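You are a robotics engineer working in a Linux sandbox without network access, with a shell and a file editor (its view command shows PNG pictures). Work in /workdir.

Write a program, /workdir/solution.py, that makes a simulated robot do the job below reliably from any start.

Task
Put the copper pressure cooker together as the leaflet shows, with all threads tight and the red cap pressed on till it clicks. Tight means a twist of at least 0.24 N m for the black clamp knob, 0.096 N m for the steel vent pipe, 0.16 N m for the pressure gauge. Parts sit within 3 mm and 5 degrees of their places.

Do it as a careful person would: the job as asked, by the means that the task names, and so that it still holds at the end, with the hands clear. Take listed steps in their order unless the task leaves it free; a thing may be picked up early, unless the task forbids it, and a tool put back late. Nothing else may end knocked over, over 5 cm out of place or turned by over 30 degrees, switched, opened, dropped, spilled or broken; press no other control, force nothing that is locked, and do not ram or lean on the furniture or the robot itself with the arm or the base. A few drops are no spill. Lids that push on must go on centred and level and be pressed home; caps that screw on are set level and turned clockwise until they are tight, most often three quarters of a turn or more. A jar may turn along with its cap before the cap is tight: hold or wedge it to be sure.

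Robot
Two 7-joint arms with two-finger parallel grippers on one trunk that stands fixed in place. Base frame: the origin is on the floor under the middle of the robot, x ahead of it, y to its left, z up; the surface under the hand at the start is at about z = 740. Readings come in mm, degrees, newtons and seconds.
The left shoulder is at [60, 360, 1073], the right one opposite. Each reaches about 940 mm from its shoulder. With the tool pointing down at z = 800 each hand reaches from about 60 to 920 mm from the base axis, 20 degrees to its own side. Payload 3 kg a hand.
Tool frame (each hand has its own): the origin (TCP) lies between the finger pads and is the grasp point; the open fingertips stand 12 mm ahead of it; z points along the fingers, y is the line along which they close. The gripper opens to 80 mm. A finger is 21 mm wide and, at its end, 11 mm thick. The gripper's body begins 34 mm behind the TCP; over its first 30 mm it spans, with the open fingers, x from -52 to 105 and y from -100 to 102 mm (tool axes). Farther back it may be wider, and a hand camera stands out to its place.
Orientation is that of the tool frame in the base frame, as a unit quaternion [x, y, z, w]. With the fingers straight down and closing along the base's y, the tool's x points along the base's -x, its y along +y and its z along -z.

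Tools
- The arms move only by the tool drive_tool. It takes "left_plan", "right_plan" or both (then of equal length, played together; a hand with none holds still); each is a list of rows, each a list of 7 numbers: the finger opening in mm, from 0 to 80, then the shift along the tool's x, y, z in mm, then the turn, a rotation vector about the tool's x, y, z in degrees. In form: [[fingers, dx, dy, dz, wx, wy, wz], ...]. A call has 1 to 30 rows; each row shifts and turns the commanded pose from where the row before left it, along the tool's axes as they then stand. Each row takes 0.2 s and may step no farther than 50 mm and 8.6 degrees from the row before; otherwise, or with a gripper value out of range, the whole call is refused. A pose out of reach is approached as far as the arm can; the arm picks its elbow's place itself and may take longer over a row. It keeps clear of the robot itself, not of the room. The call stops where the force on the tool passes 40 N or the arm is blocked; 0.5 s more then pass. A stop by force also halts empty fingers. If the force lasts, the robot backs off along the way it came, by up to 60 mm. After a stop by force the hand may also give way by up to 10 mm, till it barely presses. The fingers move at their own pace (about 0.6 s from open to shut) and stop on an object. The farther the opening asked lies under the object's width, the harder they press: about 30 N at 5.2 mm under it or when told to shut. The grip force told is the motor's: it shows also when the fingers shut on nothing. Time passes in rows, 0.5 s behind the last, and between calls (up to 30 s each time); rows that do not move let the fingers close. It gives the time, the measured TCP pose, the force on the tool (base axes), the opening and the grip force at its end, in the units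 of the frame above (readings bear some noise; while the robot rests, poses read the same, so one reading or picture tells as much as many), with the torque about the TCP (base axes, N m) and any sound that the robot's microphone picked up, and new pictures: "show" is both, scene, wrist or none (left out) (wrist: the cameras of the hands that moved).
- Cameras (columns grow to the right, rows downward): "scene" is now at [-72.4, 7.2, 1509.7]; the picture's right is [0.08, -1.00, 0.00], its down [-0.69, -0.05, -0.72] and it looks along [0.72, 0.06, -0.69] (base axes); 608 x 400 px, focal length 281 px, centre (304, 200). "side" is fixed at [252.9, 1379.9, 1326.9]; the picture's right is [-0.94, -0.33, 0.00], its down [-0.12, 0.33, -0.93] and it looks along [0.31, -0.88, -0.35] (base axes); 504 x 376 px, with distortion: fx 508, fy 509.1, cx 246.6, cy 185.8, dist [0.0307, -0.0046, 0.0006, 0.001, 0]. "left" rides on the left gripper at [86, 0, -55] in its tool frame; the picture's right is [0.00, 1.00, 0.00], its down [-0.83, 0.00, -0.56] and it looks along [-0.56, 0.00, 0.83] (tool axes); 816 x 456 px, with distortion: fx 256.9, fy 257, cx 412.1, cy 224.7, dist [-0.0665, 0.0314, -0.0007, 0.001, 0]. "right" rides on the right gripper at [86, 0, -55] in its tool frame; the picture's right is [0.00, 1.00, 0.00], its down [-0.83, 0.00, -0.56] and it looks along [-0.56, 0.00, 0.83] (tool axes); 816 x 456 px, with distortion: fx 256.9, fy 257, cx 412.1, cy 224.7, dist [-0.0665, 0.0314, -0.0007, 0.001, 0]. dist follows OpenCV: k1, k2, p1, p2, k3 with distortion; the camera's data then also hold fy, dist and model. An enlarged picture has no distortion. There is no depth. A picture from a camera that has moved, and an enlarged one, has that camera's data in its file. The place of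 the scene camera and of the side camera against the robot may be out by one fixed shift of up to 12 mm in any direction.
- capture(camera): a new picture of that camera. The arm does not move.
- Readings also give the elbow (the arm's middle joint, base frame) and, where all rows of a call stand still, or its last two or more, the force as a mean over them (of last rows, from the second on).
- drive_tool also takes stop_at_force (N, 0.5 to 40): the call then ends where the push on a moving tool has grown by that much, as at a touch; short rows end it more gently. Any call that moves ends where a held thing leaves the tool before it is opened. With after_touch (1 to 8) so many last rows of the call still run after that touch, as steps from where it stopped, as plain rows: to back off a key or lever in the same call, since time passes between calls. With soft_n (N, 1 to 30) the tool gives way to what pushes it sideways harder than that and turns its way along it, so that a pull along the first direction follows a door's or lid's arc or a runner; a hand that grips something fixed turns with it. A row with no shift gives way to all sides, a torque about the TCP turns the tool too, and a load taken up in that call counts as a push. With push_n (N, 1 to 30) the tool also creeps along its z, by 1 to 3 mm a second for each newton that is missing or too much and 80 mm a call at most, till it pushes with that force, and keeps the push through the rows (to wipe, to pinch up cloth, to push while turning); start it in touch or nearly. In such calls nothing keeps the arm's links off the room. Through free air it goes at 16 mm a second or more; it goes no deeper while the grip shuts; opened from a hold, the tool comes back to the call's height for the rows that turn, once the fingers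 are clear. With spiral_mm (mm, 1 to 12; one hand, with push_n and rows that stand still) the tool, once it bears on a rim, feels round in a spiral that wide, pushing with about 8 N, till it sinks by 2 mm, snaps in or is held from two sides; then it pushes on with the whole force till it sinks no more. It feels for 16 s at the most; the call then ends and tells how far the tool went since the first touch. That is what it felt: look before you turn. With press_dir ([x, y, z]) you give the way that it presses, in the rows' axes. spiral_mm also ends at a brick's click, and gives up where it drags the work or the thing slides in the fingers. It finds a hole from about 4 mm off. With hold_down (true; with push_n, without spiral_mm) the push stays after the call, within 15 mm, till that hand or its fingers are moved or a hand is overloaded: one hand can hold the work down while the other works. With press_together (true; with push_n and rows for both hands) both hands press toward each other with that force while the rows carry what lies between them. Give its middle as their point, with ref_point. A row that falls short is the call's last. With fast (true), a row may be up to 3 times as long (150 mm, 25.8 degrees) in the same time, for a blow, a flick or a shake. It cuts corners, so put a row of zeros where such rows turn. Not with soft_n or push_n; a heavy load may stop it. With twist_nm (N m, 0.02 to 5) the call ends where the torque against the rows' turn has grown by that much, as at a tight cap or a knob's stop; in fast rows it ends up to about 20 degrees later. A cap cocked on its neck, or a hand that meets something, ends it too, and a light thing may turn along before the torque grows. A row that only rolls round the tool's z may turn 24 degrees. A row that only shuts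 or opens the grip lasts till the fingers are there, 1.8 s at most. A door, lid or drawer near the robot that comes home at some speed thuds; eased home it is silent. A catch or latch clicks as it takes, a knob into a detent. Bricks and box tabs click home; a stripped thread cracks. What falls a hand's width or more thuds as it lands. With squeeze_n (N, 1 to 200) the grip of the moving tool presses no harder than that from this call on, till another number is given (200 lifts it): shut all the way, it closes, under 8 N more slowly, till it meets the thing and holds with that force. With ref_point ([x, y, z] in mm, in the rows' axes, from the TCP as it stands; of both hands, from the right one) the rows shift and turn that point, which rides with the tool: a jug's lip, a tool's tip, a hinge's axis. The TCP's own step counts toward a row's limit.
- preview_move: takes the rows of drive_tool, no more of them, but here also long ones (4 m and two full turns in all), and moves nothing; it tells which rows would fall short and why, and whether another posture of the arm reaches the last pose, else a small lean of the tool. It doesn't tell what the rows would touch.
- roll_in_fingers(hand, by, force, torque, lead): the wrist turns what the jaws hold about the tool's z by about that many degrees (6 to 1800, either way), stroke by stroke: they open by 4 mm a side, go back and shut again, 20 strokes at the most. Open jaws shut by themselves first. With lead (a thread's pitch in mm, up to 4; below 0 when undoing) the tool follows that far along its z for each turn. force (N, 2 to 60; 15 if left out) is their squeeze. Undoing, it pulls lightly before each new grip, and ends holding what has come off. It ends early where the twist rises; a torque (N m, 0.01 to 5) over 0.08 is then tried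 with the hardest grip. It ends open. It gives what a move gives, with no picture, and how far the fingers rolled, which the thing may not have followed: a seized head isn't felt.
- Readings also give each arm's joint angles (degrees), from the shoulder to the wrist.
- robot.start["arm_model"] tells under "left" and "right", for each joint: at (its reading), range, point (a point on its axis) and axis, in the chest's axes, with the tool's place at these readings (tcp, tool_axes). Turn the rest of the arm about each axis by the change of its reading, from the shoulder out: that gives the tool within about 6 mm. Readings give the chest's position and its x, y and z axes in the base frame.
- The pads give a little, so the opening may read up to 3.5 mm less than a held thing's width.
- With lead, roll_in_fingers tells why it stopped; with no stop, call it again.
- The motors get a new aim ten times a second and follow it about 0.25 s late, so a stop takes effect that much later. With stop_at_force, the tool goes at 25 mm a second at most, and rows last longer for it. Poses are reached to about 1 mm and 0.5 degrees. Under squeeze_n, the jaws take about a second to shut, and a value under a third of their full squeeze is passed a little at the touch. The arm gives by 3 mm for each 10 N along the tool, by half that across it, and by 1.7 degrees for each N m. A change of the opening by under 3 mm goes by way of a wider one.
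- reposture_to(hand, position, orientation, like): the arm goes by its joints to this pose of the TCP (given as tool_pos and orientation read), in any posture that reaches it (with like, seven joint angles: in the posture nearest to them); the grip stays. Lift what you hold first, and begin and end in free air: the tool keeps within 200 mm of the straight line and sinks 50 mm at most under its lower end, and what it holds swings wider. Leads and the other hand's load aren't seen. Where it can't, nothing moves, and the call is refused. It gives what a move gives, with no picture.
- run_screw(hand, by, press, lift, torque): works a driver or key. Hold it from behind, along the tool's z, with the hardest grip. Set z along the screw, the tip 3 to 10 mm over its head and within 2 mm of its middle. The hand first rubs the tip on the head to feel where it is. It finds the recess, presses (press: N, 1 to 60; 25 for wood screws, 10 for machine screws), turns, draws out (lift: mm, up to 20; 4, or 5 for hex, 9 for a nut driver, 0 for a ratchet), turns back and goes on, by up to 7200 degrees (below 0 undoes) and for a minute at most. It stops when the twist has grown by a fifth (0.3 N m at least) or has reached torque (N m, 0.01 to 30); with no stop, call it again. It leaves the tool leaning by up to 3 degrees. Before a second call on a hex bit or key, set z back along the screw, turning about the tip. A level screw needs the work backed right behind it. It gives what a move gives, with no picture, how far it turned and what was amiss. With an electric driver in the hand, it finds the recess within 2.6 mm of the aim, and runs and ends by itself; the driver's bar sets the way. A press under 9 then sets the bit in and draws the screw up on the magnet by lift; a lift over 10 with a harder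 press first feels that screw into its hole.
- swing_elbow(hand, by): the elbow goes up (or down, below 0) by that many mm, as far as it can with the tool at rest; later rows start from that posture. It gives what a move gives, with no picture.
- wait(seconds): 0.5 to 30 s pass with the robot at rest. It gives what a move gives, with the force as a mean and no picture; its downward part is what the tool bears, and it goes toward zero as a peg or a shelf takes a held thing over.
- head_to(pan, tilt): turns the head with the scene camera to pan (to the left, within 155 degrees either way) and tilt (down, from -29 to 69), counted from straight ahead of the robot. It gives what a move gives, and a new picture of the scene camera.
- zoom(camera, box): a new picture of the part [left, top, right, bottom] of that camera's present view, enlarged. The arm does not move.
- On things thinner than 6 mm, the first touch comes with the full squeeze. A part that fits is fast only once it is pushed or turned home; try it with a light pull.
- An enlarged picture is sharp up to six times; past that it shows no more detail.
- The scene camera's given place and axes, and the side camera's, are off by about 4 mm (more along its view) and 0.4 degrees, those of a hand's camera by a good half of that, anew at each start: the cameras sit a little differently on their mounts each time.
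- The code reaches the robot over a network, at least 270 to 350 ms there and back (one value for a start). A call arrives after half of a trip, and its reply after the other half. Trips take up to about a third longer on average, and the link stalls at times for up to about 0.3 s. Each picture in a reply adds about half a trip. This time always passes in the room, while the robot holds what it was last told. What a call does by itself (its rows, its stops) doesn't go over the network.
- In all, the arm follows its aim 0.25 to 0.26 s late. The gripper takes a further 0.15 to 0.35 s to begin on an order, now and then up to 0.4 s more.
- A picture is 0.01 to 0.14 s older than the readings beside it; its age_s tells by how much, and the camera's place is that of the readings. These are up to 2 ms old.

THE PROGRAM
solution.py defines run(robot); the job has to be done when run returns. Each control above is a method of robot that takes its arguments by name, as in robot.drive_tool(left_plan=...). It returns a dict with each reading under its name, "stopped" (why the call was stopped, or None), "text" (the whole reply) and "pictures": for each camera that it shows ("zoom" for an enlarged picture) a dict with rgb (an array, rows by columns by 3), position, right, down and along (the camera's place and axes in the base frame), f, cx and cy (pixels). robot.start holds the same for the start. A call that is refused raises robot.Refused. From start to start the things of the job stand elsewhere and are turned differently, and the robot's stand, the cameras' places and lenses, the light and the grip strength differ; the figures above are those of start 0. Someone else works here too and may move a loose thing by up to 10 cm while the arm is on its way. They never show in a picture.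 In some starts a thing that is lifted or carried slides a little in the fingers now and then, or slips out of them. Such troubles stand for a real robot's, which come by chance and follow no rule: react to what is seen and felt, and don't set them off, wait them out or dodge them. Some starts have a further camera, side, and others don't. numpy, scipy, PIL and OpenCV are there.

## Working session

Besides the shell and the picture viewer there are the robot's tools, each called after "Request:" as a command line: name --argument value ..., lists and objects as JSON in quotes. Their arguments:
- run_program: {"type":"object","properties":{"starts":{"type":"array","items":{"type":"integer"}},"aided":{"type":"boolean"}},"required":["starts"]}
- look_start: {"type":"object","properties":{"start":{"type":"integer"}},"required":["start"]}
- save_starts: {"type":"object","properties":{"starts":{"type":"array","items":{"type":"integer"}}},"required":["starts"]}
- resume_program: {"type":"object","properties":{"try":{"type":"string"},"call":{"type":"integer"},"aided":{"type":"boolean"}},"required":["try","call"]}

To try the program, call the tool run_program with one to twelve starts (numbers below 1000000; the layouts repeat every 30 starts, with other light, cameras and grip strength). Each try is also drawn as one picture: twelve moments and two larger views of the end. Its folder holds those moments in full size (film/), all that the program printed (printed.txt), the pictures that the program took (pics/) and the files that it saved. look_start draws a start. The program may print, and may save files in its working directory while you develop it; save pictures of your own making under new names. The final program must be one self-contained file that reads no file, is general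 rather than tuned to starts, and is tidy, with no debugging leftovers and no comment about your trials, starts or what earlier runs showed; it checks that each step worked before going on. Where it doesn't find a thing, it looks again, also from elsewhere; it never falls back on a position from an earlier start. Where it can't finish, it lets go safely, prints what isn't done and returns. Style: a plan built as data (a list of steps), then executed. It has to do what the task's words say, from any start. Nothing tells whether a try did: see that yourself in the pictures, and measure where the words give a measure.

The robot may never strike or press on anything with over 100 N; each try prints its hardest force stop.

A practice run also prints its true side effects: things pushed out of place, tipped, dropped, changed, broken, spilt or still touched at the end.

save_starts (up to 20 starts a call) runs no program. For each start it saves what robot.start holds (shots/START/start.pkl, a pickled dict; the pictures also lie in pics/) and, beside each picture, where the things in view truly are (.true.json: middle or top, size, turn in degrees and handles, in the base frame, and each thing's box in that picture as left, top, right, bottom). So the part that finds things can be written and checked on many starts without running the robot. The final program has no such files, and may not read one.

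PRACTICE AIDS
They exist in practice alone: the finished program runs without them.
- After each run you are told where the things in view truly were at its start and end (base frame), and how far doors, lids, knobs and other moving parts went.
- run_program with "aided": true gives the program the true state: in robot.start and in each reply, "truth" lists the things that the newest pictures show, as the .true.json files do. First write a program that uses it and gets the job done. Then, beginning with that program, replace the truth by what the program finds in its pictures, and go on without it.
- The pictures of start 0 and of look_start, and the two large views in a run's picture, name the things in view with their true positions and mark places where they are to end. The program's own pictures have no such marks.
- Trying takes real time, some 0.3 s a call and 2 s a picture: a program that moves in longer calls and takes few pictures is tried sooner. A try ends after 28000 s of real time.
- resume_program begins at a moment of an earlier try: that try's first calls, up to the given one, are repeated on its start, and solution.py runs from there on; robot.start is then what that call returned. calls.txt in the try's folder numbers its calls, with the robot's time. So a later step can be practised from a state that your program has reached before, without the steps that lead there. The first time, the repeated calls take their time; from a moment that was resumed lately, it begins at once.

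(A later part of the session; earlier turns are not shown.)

View /workdir/v/m.png

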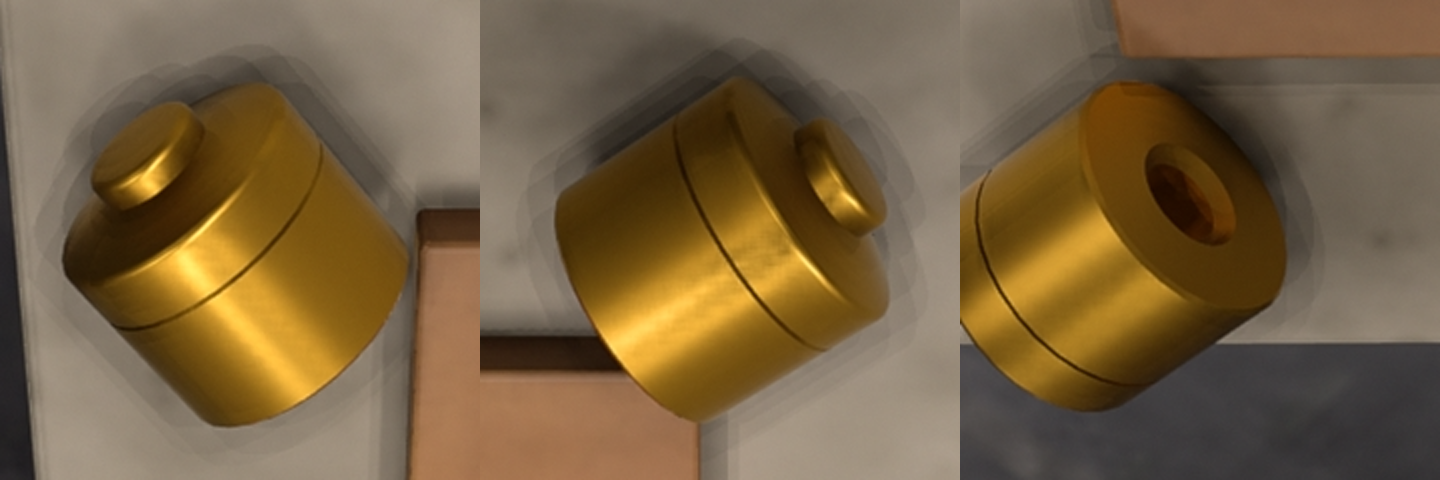

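```bash
cd /workdir && wc -l src/*.py
```

```text
  125 src/a_geometry.py
  197 src/b_solids.py
  186 src/c_vision.py
  207 src/d_arm.py
   93 src/e_camera.py
  135 src/f_parts.py
  134 src/g_cell.py
   90 src/h_plan_view.py
  179 src/i_scout.py
 1346 total
```

```bash
cd /workdir && cat src/a_geometry.py src/b_solids.py src/c_vision.py
```

```text
"""Assembles the pressure cooker as its leaflet shows.

Every part has a small solid model that is fitted to the edges in the hand cameras' pictures, on the
table, in the fingers and at its place. Grasps are searched for reach and clearance. The job is the
list PLAN at the end of the file; each step is checked before the next one begins.

Units are mm, degrees, N and N m. A pose is a 4 x 4 matrix, in the base frame unless named otherwise.
"""
import itertools
import re
from dataclasses import dataclass

import cv2
import numpy as np
from scipy import ndimage
from scipy.spatial import cKDTree
from scipy.spatial.transform import Rotation


class Trouble(Exception):
    """Something did not go as planned."""


# ---------------------------------------------------------------------------------------------
# Poses
# ---------------------------------------------------------------------------------------------

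X, Y, Z = np.eye(3)


def unit(v):
    v = np.asarray(v, float)
    return v / np.maximum(np.linalg.norm(v, axis=-1, keepdims=True), 1e-9)


def frame(rotation=np.eye(3), position=(0, 0, 0)):
    pose = np.eye(4)
    pose[:3, :3], pose[:3, 3] = rotation, position
    return pose


def shift(*offset):
    return frame(position=np.ravel(offset))


def turn(vector, about=(0, 0, 0)):
    """The turn by a rotation vector about a point."""
    rotation = Rotation.from_rotvec(np.asarray(vector, float), degrees=True).as_matrix()
    return frame(rotation, about - rotation @ np.asarray(about, float))


def turn_of(pose):
    return Rotation.from_matrix(pose[..., :3, :3]).as_rotvec(degrees=True)


def inverse(pose):
    return np.linalg.inv(pose)


def place_of(pose):
    return pose[..., :3, 3].copy()


def axis_of(pose):
    return pose[..., :3, 2].copy()


def carry(pose, points):
    """Points moved by a pose, or by each of a stack of poses."""
    points = np.asarray(points, float)
    moved = points.reshape(-1, 3) @ np.swapaxes(pose[..., :3, :3], -1, -2) + pose[..., None, :3, 3]
    return moved.reshape(pose.shape[:-2] + points.shape)


def angle_between(a, b):
    return np.degrees(np.arccos(np.clip(np.sum(unit(a) * unit(b), axis=-1), -1, 1)))


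def swing(a, b, about=(0, 0, 0)):
    """The least turn that takes direction a to direction b."""
    normal = np.cross(a, b)
    if np.linalg.norm(normal) < 1e-6:
        normal = np.cross(a, X if abs(unit(a)[0]) < 0.9 else Y)
    return turn(unit(normal) * angle_between(a, b), about)


def wrap(angle, period=360.0):
    return (angle + period / 2) % period - period / 2


def heading(v):
    return np.degrees(np.arctan2(v[..., 1], v[..., 0]))


def toward(angle):
    angle = np.radians(angle)
    return np.stack([np.cos(angle), np.sin(angle), np.zeros_like(angle)], axis=-1)


def flat_distance(a, b):
    return np.linalg.norm((np.asarray(a) - b)[..., :2], axis=-1)


def standing(position, yaw=0.0):
    return shift(position) @ turn(Z * yaw)


def raised(pose, height):
    return shift(0, 0, height) @ pose


def tilt_of(pose):
    return angle_between(axis_of(pose), Z)


def levelled(pose):
    return swing(axis_of(pose), Z, place_of(pose)) @ pose


FINGERS_DOWN = turn(Y * 180)


def hand_pose(position, yaw=0.0, lean=0.0):
    """Fingers down, the camera behind them as seen along yaw; lean tips the fingers away from it."""
    return standing(position, yaw) @ turn(-Y * lean) @ FINGERS_DOWN


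# ---------------------------------------------------------------------------------------------
# Solids: their outlines as a camera sees them, what they hide, and how far points are from them
# ---------------------------------------------------------------------------------------------

def polygon_distance(corners, points):
    """Distance of plane points from a closed polygon, negative inside."""
    start = corners[:, None]
    side = np.roll(corners, -1, axis=0)[:, None] - start
    offset = points[None] - start
    along = np.clip((offset * side).sum(-1) / (side * side).sum(-1), 0, 1)
    distance = np.linalg.norm(offset - along[..., None] * side, axis=-1).min(axis=0)
    straddles = (offset[..., 1] >= 0) != (offset[..., 1] >= side[..., 1])
    left = (side[..., 0] * offset[..., 1] - side[..., 1] * offset[..., 0]) * side[..., 1] > 0
    return np.where((straddles & left).sum(axis=0) % 2, -distance, distance)


class Lathe:
    """A turned solid. The profile of (radius, height) runs anticlockwise; creases are its sharp corners."""

    def __init__(self, profile, creases=(), at=(0, 0)):
        self.profile, self.creases = np.array(profile, float), set(creases)
        self.centre = np.array([*at, 0.0])
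        self.sides = np.roll(self.profile, -1, axis=0) - self.profile
        self.normals = unit(self.sides[:, ::-1] * [1, -1])
        radius = self.profile[:, 0].max()
        self.box = self.centre + [[-radius, -radius, self.profile[:, 1].min()], [radius, radius, self.profile[:, 1].max()]]

    def outline(self, eye, spacing):
        """Points of the edges that face the eye, with their directions and outward normals."""
        eye = eye - self.centre
        found = []
        for i, (radius, height) in enumerate(self.profile):
            before, after = self.normals[i - 1], self.normals[i]
            if radius > 0:
                out = toward(np.linspace(0, 360, int(np.clip(6.3 * radius / spacing, 14, 240)), endpoint=False))
                seen = [n[0] * (out @ eye - radius) + n[1] * (eye[2] - height) > 0 for n in (before, after)]
                convex = before[0] * after[1] - before[1] * after[0] > 0
                out = out[(seen[0] != seen[1]) & convex | seen[0] & seen[1] & (i in self.creases)]
                normal = unit(before + after)
                found.append((out * radius + Z * height, np.cross(Z, out), out * normal[0] + Z * normal[1]))
            length = np.linalg.norm(self.sides[i])
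            if after[0] > 0.2 and length > 1.5:
                cosine = (radius - after[1] * (eye[2] - height) / after[0]) / max(np.hypot(*eye[:2]), 1e-6)
                if abs(cosine) < 1:
                    count = int(np.ceil(length / spacing))
                    r, z = (self.profile[i] + np.outer((np.arange(count) + 0.5) / count, self.sides[i])).T
                    for out in toward(heading(eye) + np.degrees(np.arccos(cosine)) * np.array([1, -1])):
                        found.append((np.outer(r, out) + np.outer(z, Z),
                                      np.tile(unit(out * self.sides[i, 0] + Z * self.sides[i, 1]), (count, 1)),
                                      np.tile(out * after[0] + Z * after[1], (count, 1))))
        points, directions, normals = map(np.concatenate, zip(*found))
        return points + self.centre, directions, normals

    def hides(self, points, eye):
        start, ray = (points - self.centre)[None], (eye - points)[None]
        (r, z), (dr, dz) = self.profile.T[..., None], self.sides.T[..., None]
        dz = np.where(np.abs(dz) < 0.01, 0.01, dz)
        r_start, r_ray = r + dr / dz * (start[..., 2] - z), dr / dz * ray[..., 2]
        a = (ray[..., :2] ** 2).sum(-1) - r_ray ** 2
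        b = (start[..., :2] * ray[..., :2]).sum(-1) - r_start * r_ray
        c = (start[..., :2] ** 2).sum(-1) - r_start ** 2
        square = b * b - a * c
        hidden = np.zeros(len(points), bool)
        for sign in (1, -1):
            t = (-b + sign * np.sqrt(square.clip(0))) / np.where(np.abs(a) < 1e-9, 1e-9, a)
            along = (start[..., 2] + t * ray[..., 2] - z) / dz
            hidden |= ((square > 0) & (t > 0) & (t < 1) & (along >= 0) & (along <= 1)).any(axis=0)
        return hidden

    def distance(self, points):
        points = points - self.centre
        return polygon_distance(self.profile, np.c_[np.hypot(points[:, 0], points[:, 1]) + 1e-6, points[:, 2]])

    def surface(self, spacing):
        rings = []
        for corner, side in zip(self.profile, self.sides):
            count = int(np.ceil(np.linalg.norm(side) / spacing))
            for r, z in corner + np.outer(np.arange(count) / count, side):
                if r > 0:
                    rings.append(toward(np.linspace(0, 360, max(8, int(6.3 * r / spacing)), endpoint=False)) * r + Z * z)
        return np.concatenate(rings) + self.centre


class Prism:
    """A plane polygon, anticlockwise, drawn out from one height to another."""

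    def __init__(self, corners, bottom, top, creases=True):
        self.corners, self.levels, self.creases = np.array(corners, float), (bottom, top), creases
        self.sides = np.roll(self.corners, -1, axis=0) - self.corners
        self.normals = np.c_[unit(self.sides[:, ::-1] * [1, -1]), np.zeros(len(self.sides))]
        self.box = np.array([[*self.corners.min(axis=0), bottom], [*self.corners.max(axis=0), top]])

    def rim(self, spacing):
        """Points round the polygon, with the number of the side that each lies on."""
        counts = np.ceil(np.linalg.norm(self.sides, axis=1) / spacing).astype(int)
        side = np.repeat(np.arange(len(counts)), counts)
        along = np.concatenate([(np.arange(count) + 0.5) / count for count in counts])
        return np.c_[self.corners[side] + self.sides[side] * along[:, None], np.zeros(len(side))], side

    def outline(self, eye, spacing):
        rim, side = self.rim(spacing)
        wall_seen = ((eye[:2] - self.corners) * self.normals[:, :2]).sum(-1) > 0
        found = []
        for level, up in zip(self.levels, (-1, 1)):
            end_seen = up * (eye[2] - level) > 0
            keep = (wall_seen[side] != end_seen) | wall_seen[side] & end_seen & self.creases
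            normals = self.normals[side[keep]]
            found.append((rim[keep] + Z * level, np.cross(Z, normals), unit(normals + up * Z)))
        count = int(np.ceil(np.ptp(self.levels) / spacing))
        heights = self.levels[0] + np.ptp(self.levels) * (np.arange(count) + 0.5) / count
        for i in np.flatnonzero(wall_seen != np.roll(wall_seen, 1)):
            if np.cross(self.normals[i - 1], self.normals[i])[2] > 0:
                found.append((np.c_[np.tile(self.corners[i], (count, 1)), heights], np.tile(Z, (count, 1)),
                              np.tile(unit(self.normals[i - 1] + self.normals[i]), (count, 1))))
        return tuple(map(np.concatenate, zip(*found)))

    def hides(self, points, eye):
        ray = eye - points
        offset, side = self.corners[:, None] - points[None, :, :2], self.sides[:, None]
        cross = ray[:, 0] * side[..., 1] - ray[:, 1] * side[..., 0]
        cross = np.where(np.abs(cross) < 1e-9, 1e-9, cross)
        t = (offset[..., 0] * side[..., 1] - offset[..., 1] * side[..., 0]) / cross
        along = (offset[..., 0] * ray[:, 1] - offset[..., 1] * ray[:, 0]) / cross
        height = points[:, 2] + t * ray[:, 2]
        hidden = ((t > 0) & (t < 1) & (along >= 0) & (along <= 1)
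                  & (height > self.levels[0]) & (height < self.levels[1])).any(axis=0)
        for level in self.levels:
            t = (level - points[:, 2]) / np.where(np.abs(ray[:, 2]) < 1e-9, 1e-9, ray[:, 2])
            hidden |= (t > 0) & (t < 1) & (polygon_distance(self.corners, (points + t[:, None] * ray)[:, :2]) < 0)
        return hidden

    def distance(self, points):
        beside = polygon_distance(self.corners, points[:, :2])
        beyond = np.maximum(self.levels[0] - points[:, 2], points[:, 2] - self.levels[1])
        return np.hypot(beside.clip(0), beyond.clip(0)) + np.maximum(beside, beyond).clip(None, 0)

    def surface(self, spacing):
        rim, _ = self.rim(spacing)
        rim = np.r_[rim, np.c_[self.corners, np.zeros(len(self.corners))]]
        walls = [rim + Z * z for z in np.linspace(*self.levels, int(np.ceil(np.ptp(self.levels) / spacing)) + 1)]
        grid = np.stack(np.meshgrid(*[np.arange(lo + spacing / 2, hi, spacing) for lo, hi in self.box.T[:2]]), -1).reshape(-1, 2)
        grid = grid[polygon_distance(self.corners, grid) < 0]
        return np.concatenate(walls + [np.c_[grid, np.full(len(grid), z)] for z in self.levels])


def block(xs, ys, zs, creases=True):
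    (x0, x1), (y0, y1) = sorted(xs), sorted(ys)
    return Prism([(x0, y0), (x1, y0), (x1, y1), (x0, y1)], *zs, creases)


def cylinder(radius, bottom, top, at=(0, 0), creases=()):
    return Lathe([(0, bottom), (radius, bottom), (radius, top), (0, top)], creases, at)


class Shape:
    """A rigid set of solids. Unseen ones take up room but have no edges to go by."""

    def __init__(self, *solids, unseen=()):
        self.seen, self.solids = solids, (*solids, *unseen)
        corners = np.concatenate([solid.box for solid in self.solids])
        self.box = np.array([corners.min(axis=0), corners.max(axis=0)])
        self.middle, self.size = self.box.mean(axis=0), np.linalg.norm(np.ptp(self.box, axis=0))

    def outline(self, eye, spacing, framed):
        """The visible edge points with their directions and normals, all in the shape's own frame."""
        edges = [np.concatenate(kind) for kind in zip(*(solid.outline(eye, spacing) for solid in self.seen))]
        points, directions, normals = np.array(edges)[:, framed(edges[0])]
        outside = points + 0.25 * normals
        visible = ~self.hides(outside, eye)
        if len(self.solids) > 1:
            visible &= self.distance(outside, within=1) > 0
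        return points[visible], directions[visible], normals[visible]

    def hides(self, points, eye):
        hidden = np.zeros(len(points), bool)
        ray = eye - points
        ray = np.where(np.abs(ray) < 1e-9, 1e-9, ray)
        for solid in self.solids:
            ends = (solid.box[:, None] - points) / ray
            near = ~hidden & (ends.min(axis=0).max(axis=1).clip(0) <= ends.max(axis=0).min(axis=1).clip(None, 1))
            if near.any():
                hidden[near] = solid.hides(points[near], eye)
        return hidden

    def distance(self, points, within):
        """Signed distances of points from the shape, cut off at within."""
        distance = np.full(len(points), float(within))
        for solid in self.solids:
            near = ((points > solid.box[0] - within) & (points < solid.box[1] + within)).all(axis=1)
            if near.any():
                distance[near] = np.minimum(distance[near], solid.distance(points[near]))
        return distance

    def surface(self, spacing):
        return np.concatenate([solid.surface(spacing) for solid in self.solids])


# ---------------------------------------------------------------------------------------------
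# Pictures, and fitting shapes to their edges
# ---------------------------------------------------------------------------------------------

LOGARITHMS = np.log(np.arange(256, dtype=np.float32) + 20)
TONES_OF_COLOURS = np.array([[1 / 3, 1 / 3, 1 / 3], [2, -2, 0], [0, 2, -2]], np.float32)


def grain_of(tones, blur):
    """Per pixel, how clearly an edge runs there and in which way, as a vector of twice its angle."""
    across, down = (cv2.Sobel(tones, cv2.CV_32F, *order) * (blur / 8) for order in ((1, 0), (0, 1)))
    xx, yy, xy = (np.einsum("ijk,ijk->ij", a, b) for a, b in ((across, across), (down, down), (across, down)))
    grain = np.stack([xx - yy, 2 * xy], axis=-1) / (xx + yy + 0.03 ** 2)[..., None]
    return cv2.GaussianBlur(grain, (0, 0), 0.6 * blur)


class View:
    """A picture with the poses of its camera and hand, and the things that stood before the lens."""

    def __init__(self, picture, camera, tool=None, blinds=()):
        self.picture, self.camera, self.tool, self.blinds = picture, camera, tool, list(blinds)
        self.rgb, self.eye = picture["rgb"], place_of(camera)
        self.focal = np.array([picture["f"], picture.get("fy", picture["f"])])
        self.centre = np.array([picture["cx"], picture["cy"]]) - 0.5
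        self.distortion = picture.get("dist", np.zeros(5))
        self.kept = {}

    def seen_from_tool(self):
        """The same view with all its poses in the frame of the tool."""
        back = inverse(self.tool)
        return View(self.picture, back @ self.camera, np.eye(4), [(shape, back @ pose) for shape, pose in self.blinds])

    def project(self, points):
        local = (points - self.eye) @ self.camera[:3, :3]
        x, y = np.moveaxis((local[..., :2] / local[..., 2:].clip(1e-3)).clip(-3, 3), -1, 0)
        k1, k2, p1, p2, k3 = self.distortion
        square = x * x + y * y
        gain = 1 + square * (k1 + square * (k2 + square * k3))
        bent = np.stack([x * gain + 2 * p1 * x * y + p2 * (square + 2 * x * x),
                         y * gain + 2 * p2 * x * y + p1 * (square + 2 * y * y)], axis=-1)
        return bent * self.focal + self.centre

    def pixel_size(self, points):
        return ((points - self.eye) @ axis_of(self.camera)).clip(1e-3) / self.focal[0]

    def frames(self, points, margin=3):
        pixels = self.project(points)
        return ((pixels > margin) & (pixels < np.array(self.rgb.shape[1::-1]) - 1 - margin)).all(axis=-1)

    def sees(self, points, others=()):
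        seen = self.frames(points)
        for shape, pose in (*self.blinds, *others):
            if seen.any():
                back = inverse(pose)
                seen[seen] = ~shape.hides(carry(back, points[seen]), carry(back, self.eye))
        return seen

    def tones(self, blur):
        """The picture as log brightness and two log colour ratios, which shade changes little."""
        blur = 2 ** (np.round(2 * np.log2(max(blur, 0.7))) / 2)
        if blur not in self.kept:
            self.kept = {blur: cv2.GaussianBlur(cv2.transform(LOGARITHMS[self.rgb], TONES_OF_COLOURS), (0, 0), blur)}
        return self.kept[blur]

    def grain(self, blur):
        blur = 2 ** (np.round(2 * np.log2(max(blur, 1.0))) / 2)
        if ("grain", blur) not in self.kept:
            self.kept = {("grain", blur): grain_of(self.tones(0.6 * blur), blur)}
        return self.kept["grain", blur]

    def sample(self, image, points):
        pixels = self.project(points).astype(np.float32)
        flat = pixels.reshape(-1, 2)
        flat = np.resize(flat, (-(-len(flat) // 1024), 1024, 2))
        values = cv2.remap(image, flat, None, cv2.INTER_LINEAR, borderMode=cv2.BORDER_REPLICATE)
        return values.reshape(-1, *image.shape[2:])[:pixels.size // 2].reshape(*pixels.shape[:-1], *image.shape[2:])

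    def edges_near(self, points, directions, reach):
        """For each point of an outline: the way across it, how far along that an edge lies, and its weight."""
        across = unit(np.cross(points - self.eye, directions))
        pixel = self.pixel_size(points)
        step = np.maximum(reach / 8, 0.45 * pixel)
        steps = np.arange(-9, 10)
        probes = (points[:, None, None] + (step[:, None] * steps)[..., None, None] * across[:, None, None]
                  + (step[:, None] * [-2, 0, 2])[:, None, :, None] * directions[:, None, None])
        profile = self.sample(self.tones(0.8 * np.median(step / pixel)), probes).mean(axis=2)
        slope = np.linalg.norm(profile[:, 2:] - profile[:, :-2], axis=-1)
        before, peak, after = slope[:, :-2], slope[:, 1:-1], slope[:, 2:]
        weight = peak ** 2 / (peak ** 2 + 0.06 ** 2)
        merit = ((peak > before) & (peak >= after)) * np.sqrt(peak) * weight * np.exp(-(steps[2:-2] / 7.0) ** 2)
        best = (np.arange(len(points)), merit.argmax(axis=1))
        fraction = 0.5 * (after - before)[best] / np.maximum((2 * peak - before - after)[best], 1e-6)
        return across, (steps[2:-2][best[1]] + fraction.clip(-0.5, 0.5)) * step, weight[best] * (merit[best] > 0)

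    def match(self, points, directions, offsets, blur):
        """How well an outline lies on edges after each of these shifts; blur is in mm."""
        run = unit(self.project(points + 0.1 * directions) - self.project(points))
        wanted = np.c_[run[:, 1] ** 2 - run[:, 0] ** 2, -2 * run[:, 0] * run[:, 1]]
        grain = self.grain(blur / np.median(self.pixel_size(points)))
        moved = points + offsets[:, None]
        return ((self.sample(grain, moved) * wanted).sum(-1) * self.frames(moved)).mean(axis=1)

    def outline(self, shape, pose, others=(), spacing=None):
        """The points of a shape's edges that this picture shows, with their directions."""
        pixel = np.linalg.norm(carry(pose, shape.middle) - self.eye) / self.focal[0]
        spacing = spacing or np.clip(shape.size / 45, 2 * pixel, 12 * pixel)
        points, directions, normals = shape.outline(carry(inverse(pose), self.eye), spacing,
                                                    lambda edge: self.frames(carry(pose, edge)))
        seen = self.sees(carry(pose, points + 0.3 * normals), others)
        return carry(pose, points[seen]), directions[seen] @ pose[:3, :3].T


def align(outline, views, pose, centre, leeway, reaches):
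    """Moves a pose till its outline lies on the views' edges.

    The leeway tells by how much the first guess may be off, along and about the base axes; each reach
    is one round that looks so far for edges. Gives the pose and the share of the outline that has an edge.
    """
    stiffness = 1 / np.array(leeway, float) ** 2
    total, support = np.zeros(6), 0.0
    for reach in reaches:
        rows, offsets, weights, blurs = [], [], [], []
        for view in views:
            points, directions = outline(view, pose)
            if len(points) > 5:
                across, offset, weight = view.edges_near(points, directions, reach)
                rows.append(np.c_[across, np.radians(np.cross(points - centre, across))])
                offsets.append(offset)
                weights.append(weight)
                blurs.append(np.hypot(0.12, 0.5 * view.pixel_size(points)))
        if not rows:
            return pose, 0.0
        rows, offsets, weights, blurs = map(np.concatenate, (rows, offsets, weights, blurs))
        change = np.zeros(6)
        for width in (0.7, 0.5, 0.35, 0.25, 0.25):
            scale = np.maximum(blurs, width * reach)
            trust = weights / (1 + ((offsets - rows @ change) / scale) ** 2) ** 2 / (4 * scale ** 2)
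            change = np.linalg.solve(rows.T @ (trust[:, None] * rows) + np.diag(stiffness),
                                     rows.T @ (trust * offsets) - stiffness * total)
        support = float(np.mean(weights * (np.abs(offsets - rows @ change) < 2.2 * blurs)))
        pose = shift(change[:3]) @ turn(change[3:], centre) @ pose
        centre, total = centre + change[:3], total + change
    return pose, support


def reaches_from(first):
    return [*np.geomspace(first, 0.6, int(np.ceil(np.log(max(first, 0.7) / 0.6) / np.log(1.45))) + 1), 0.6]


def fit(shape, pose, views, leeway, reach=3.0, others=()):
    """The pose of a shape that suits the views best, and the share of its outline that they confirm."""
    return align(lambda view, now: view.outline(shape, now, others), views, pose,
                 carry(pose, shape.middle), leeway, reaches_from(reach))


def best_matches(shape, guesses, views, offsets, others=()):
    """The guessed poses, each after the shift that suits the views best, the best of them first."""
    rated = []
    for pose in guesses:
        scores = np.zeros(len(offsets))
        for view in views:
            points, directions = view.outline(shape, pose, others, spacing=shape.size / 30)
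            if len(points) > 5:
                scores += view.match(points, directions, offsets, 1.4)
        rated.append((scores.max(), shift(offsets[scores.argmax()]) @ pose))
    return [pose for _, pose in sorted(rated, key=lambda item: -item[0])]


def locate(shape, guesses, views, offsets, leeway, others=()):
    """Fits a shape that is probably at the first of the guesses, but may be off by one of the offsets."""
    near = fit(shape, guesses[0], views, leeway, 2.5, others)
    match = best_matches(shape, guesses, views, offsets, others)[0]
    if np.abs(carry(match, shape.box) - carry(near[0], shape.box)).max() < 2 and near[1] > 0.5:
        return near
    far = fit(shape, match, views, leeway, 2.5, others)
    return far if far[1] > near[1] + 0.04 else near


def lattice(*steps):
    return np.stack(np.meshgrid(*steps, indexing="ij"), axis=-1).reshape(-1, len(steps)).astype(float)


def spread(half, step):
    return np.arange(-round(half / step), round(half / step) + 1) * step
```

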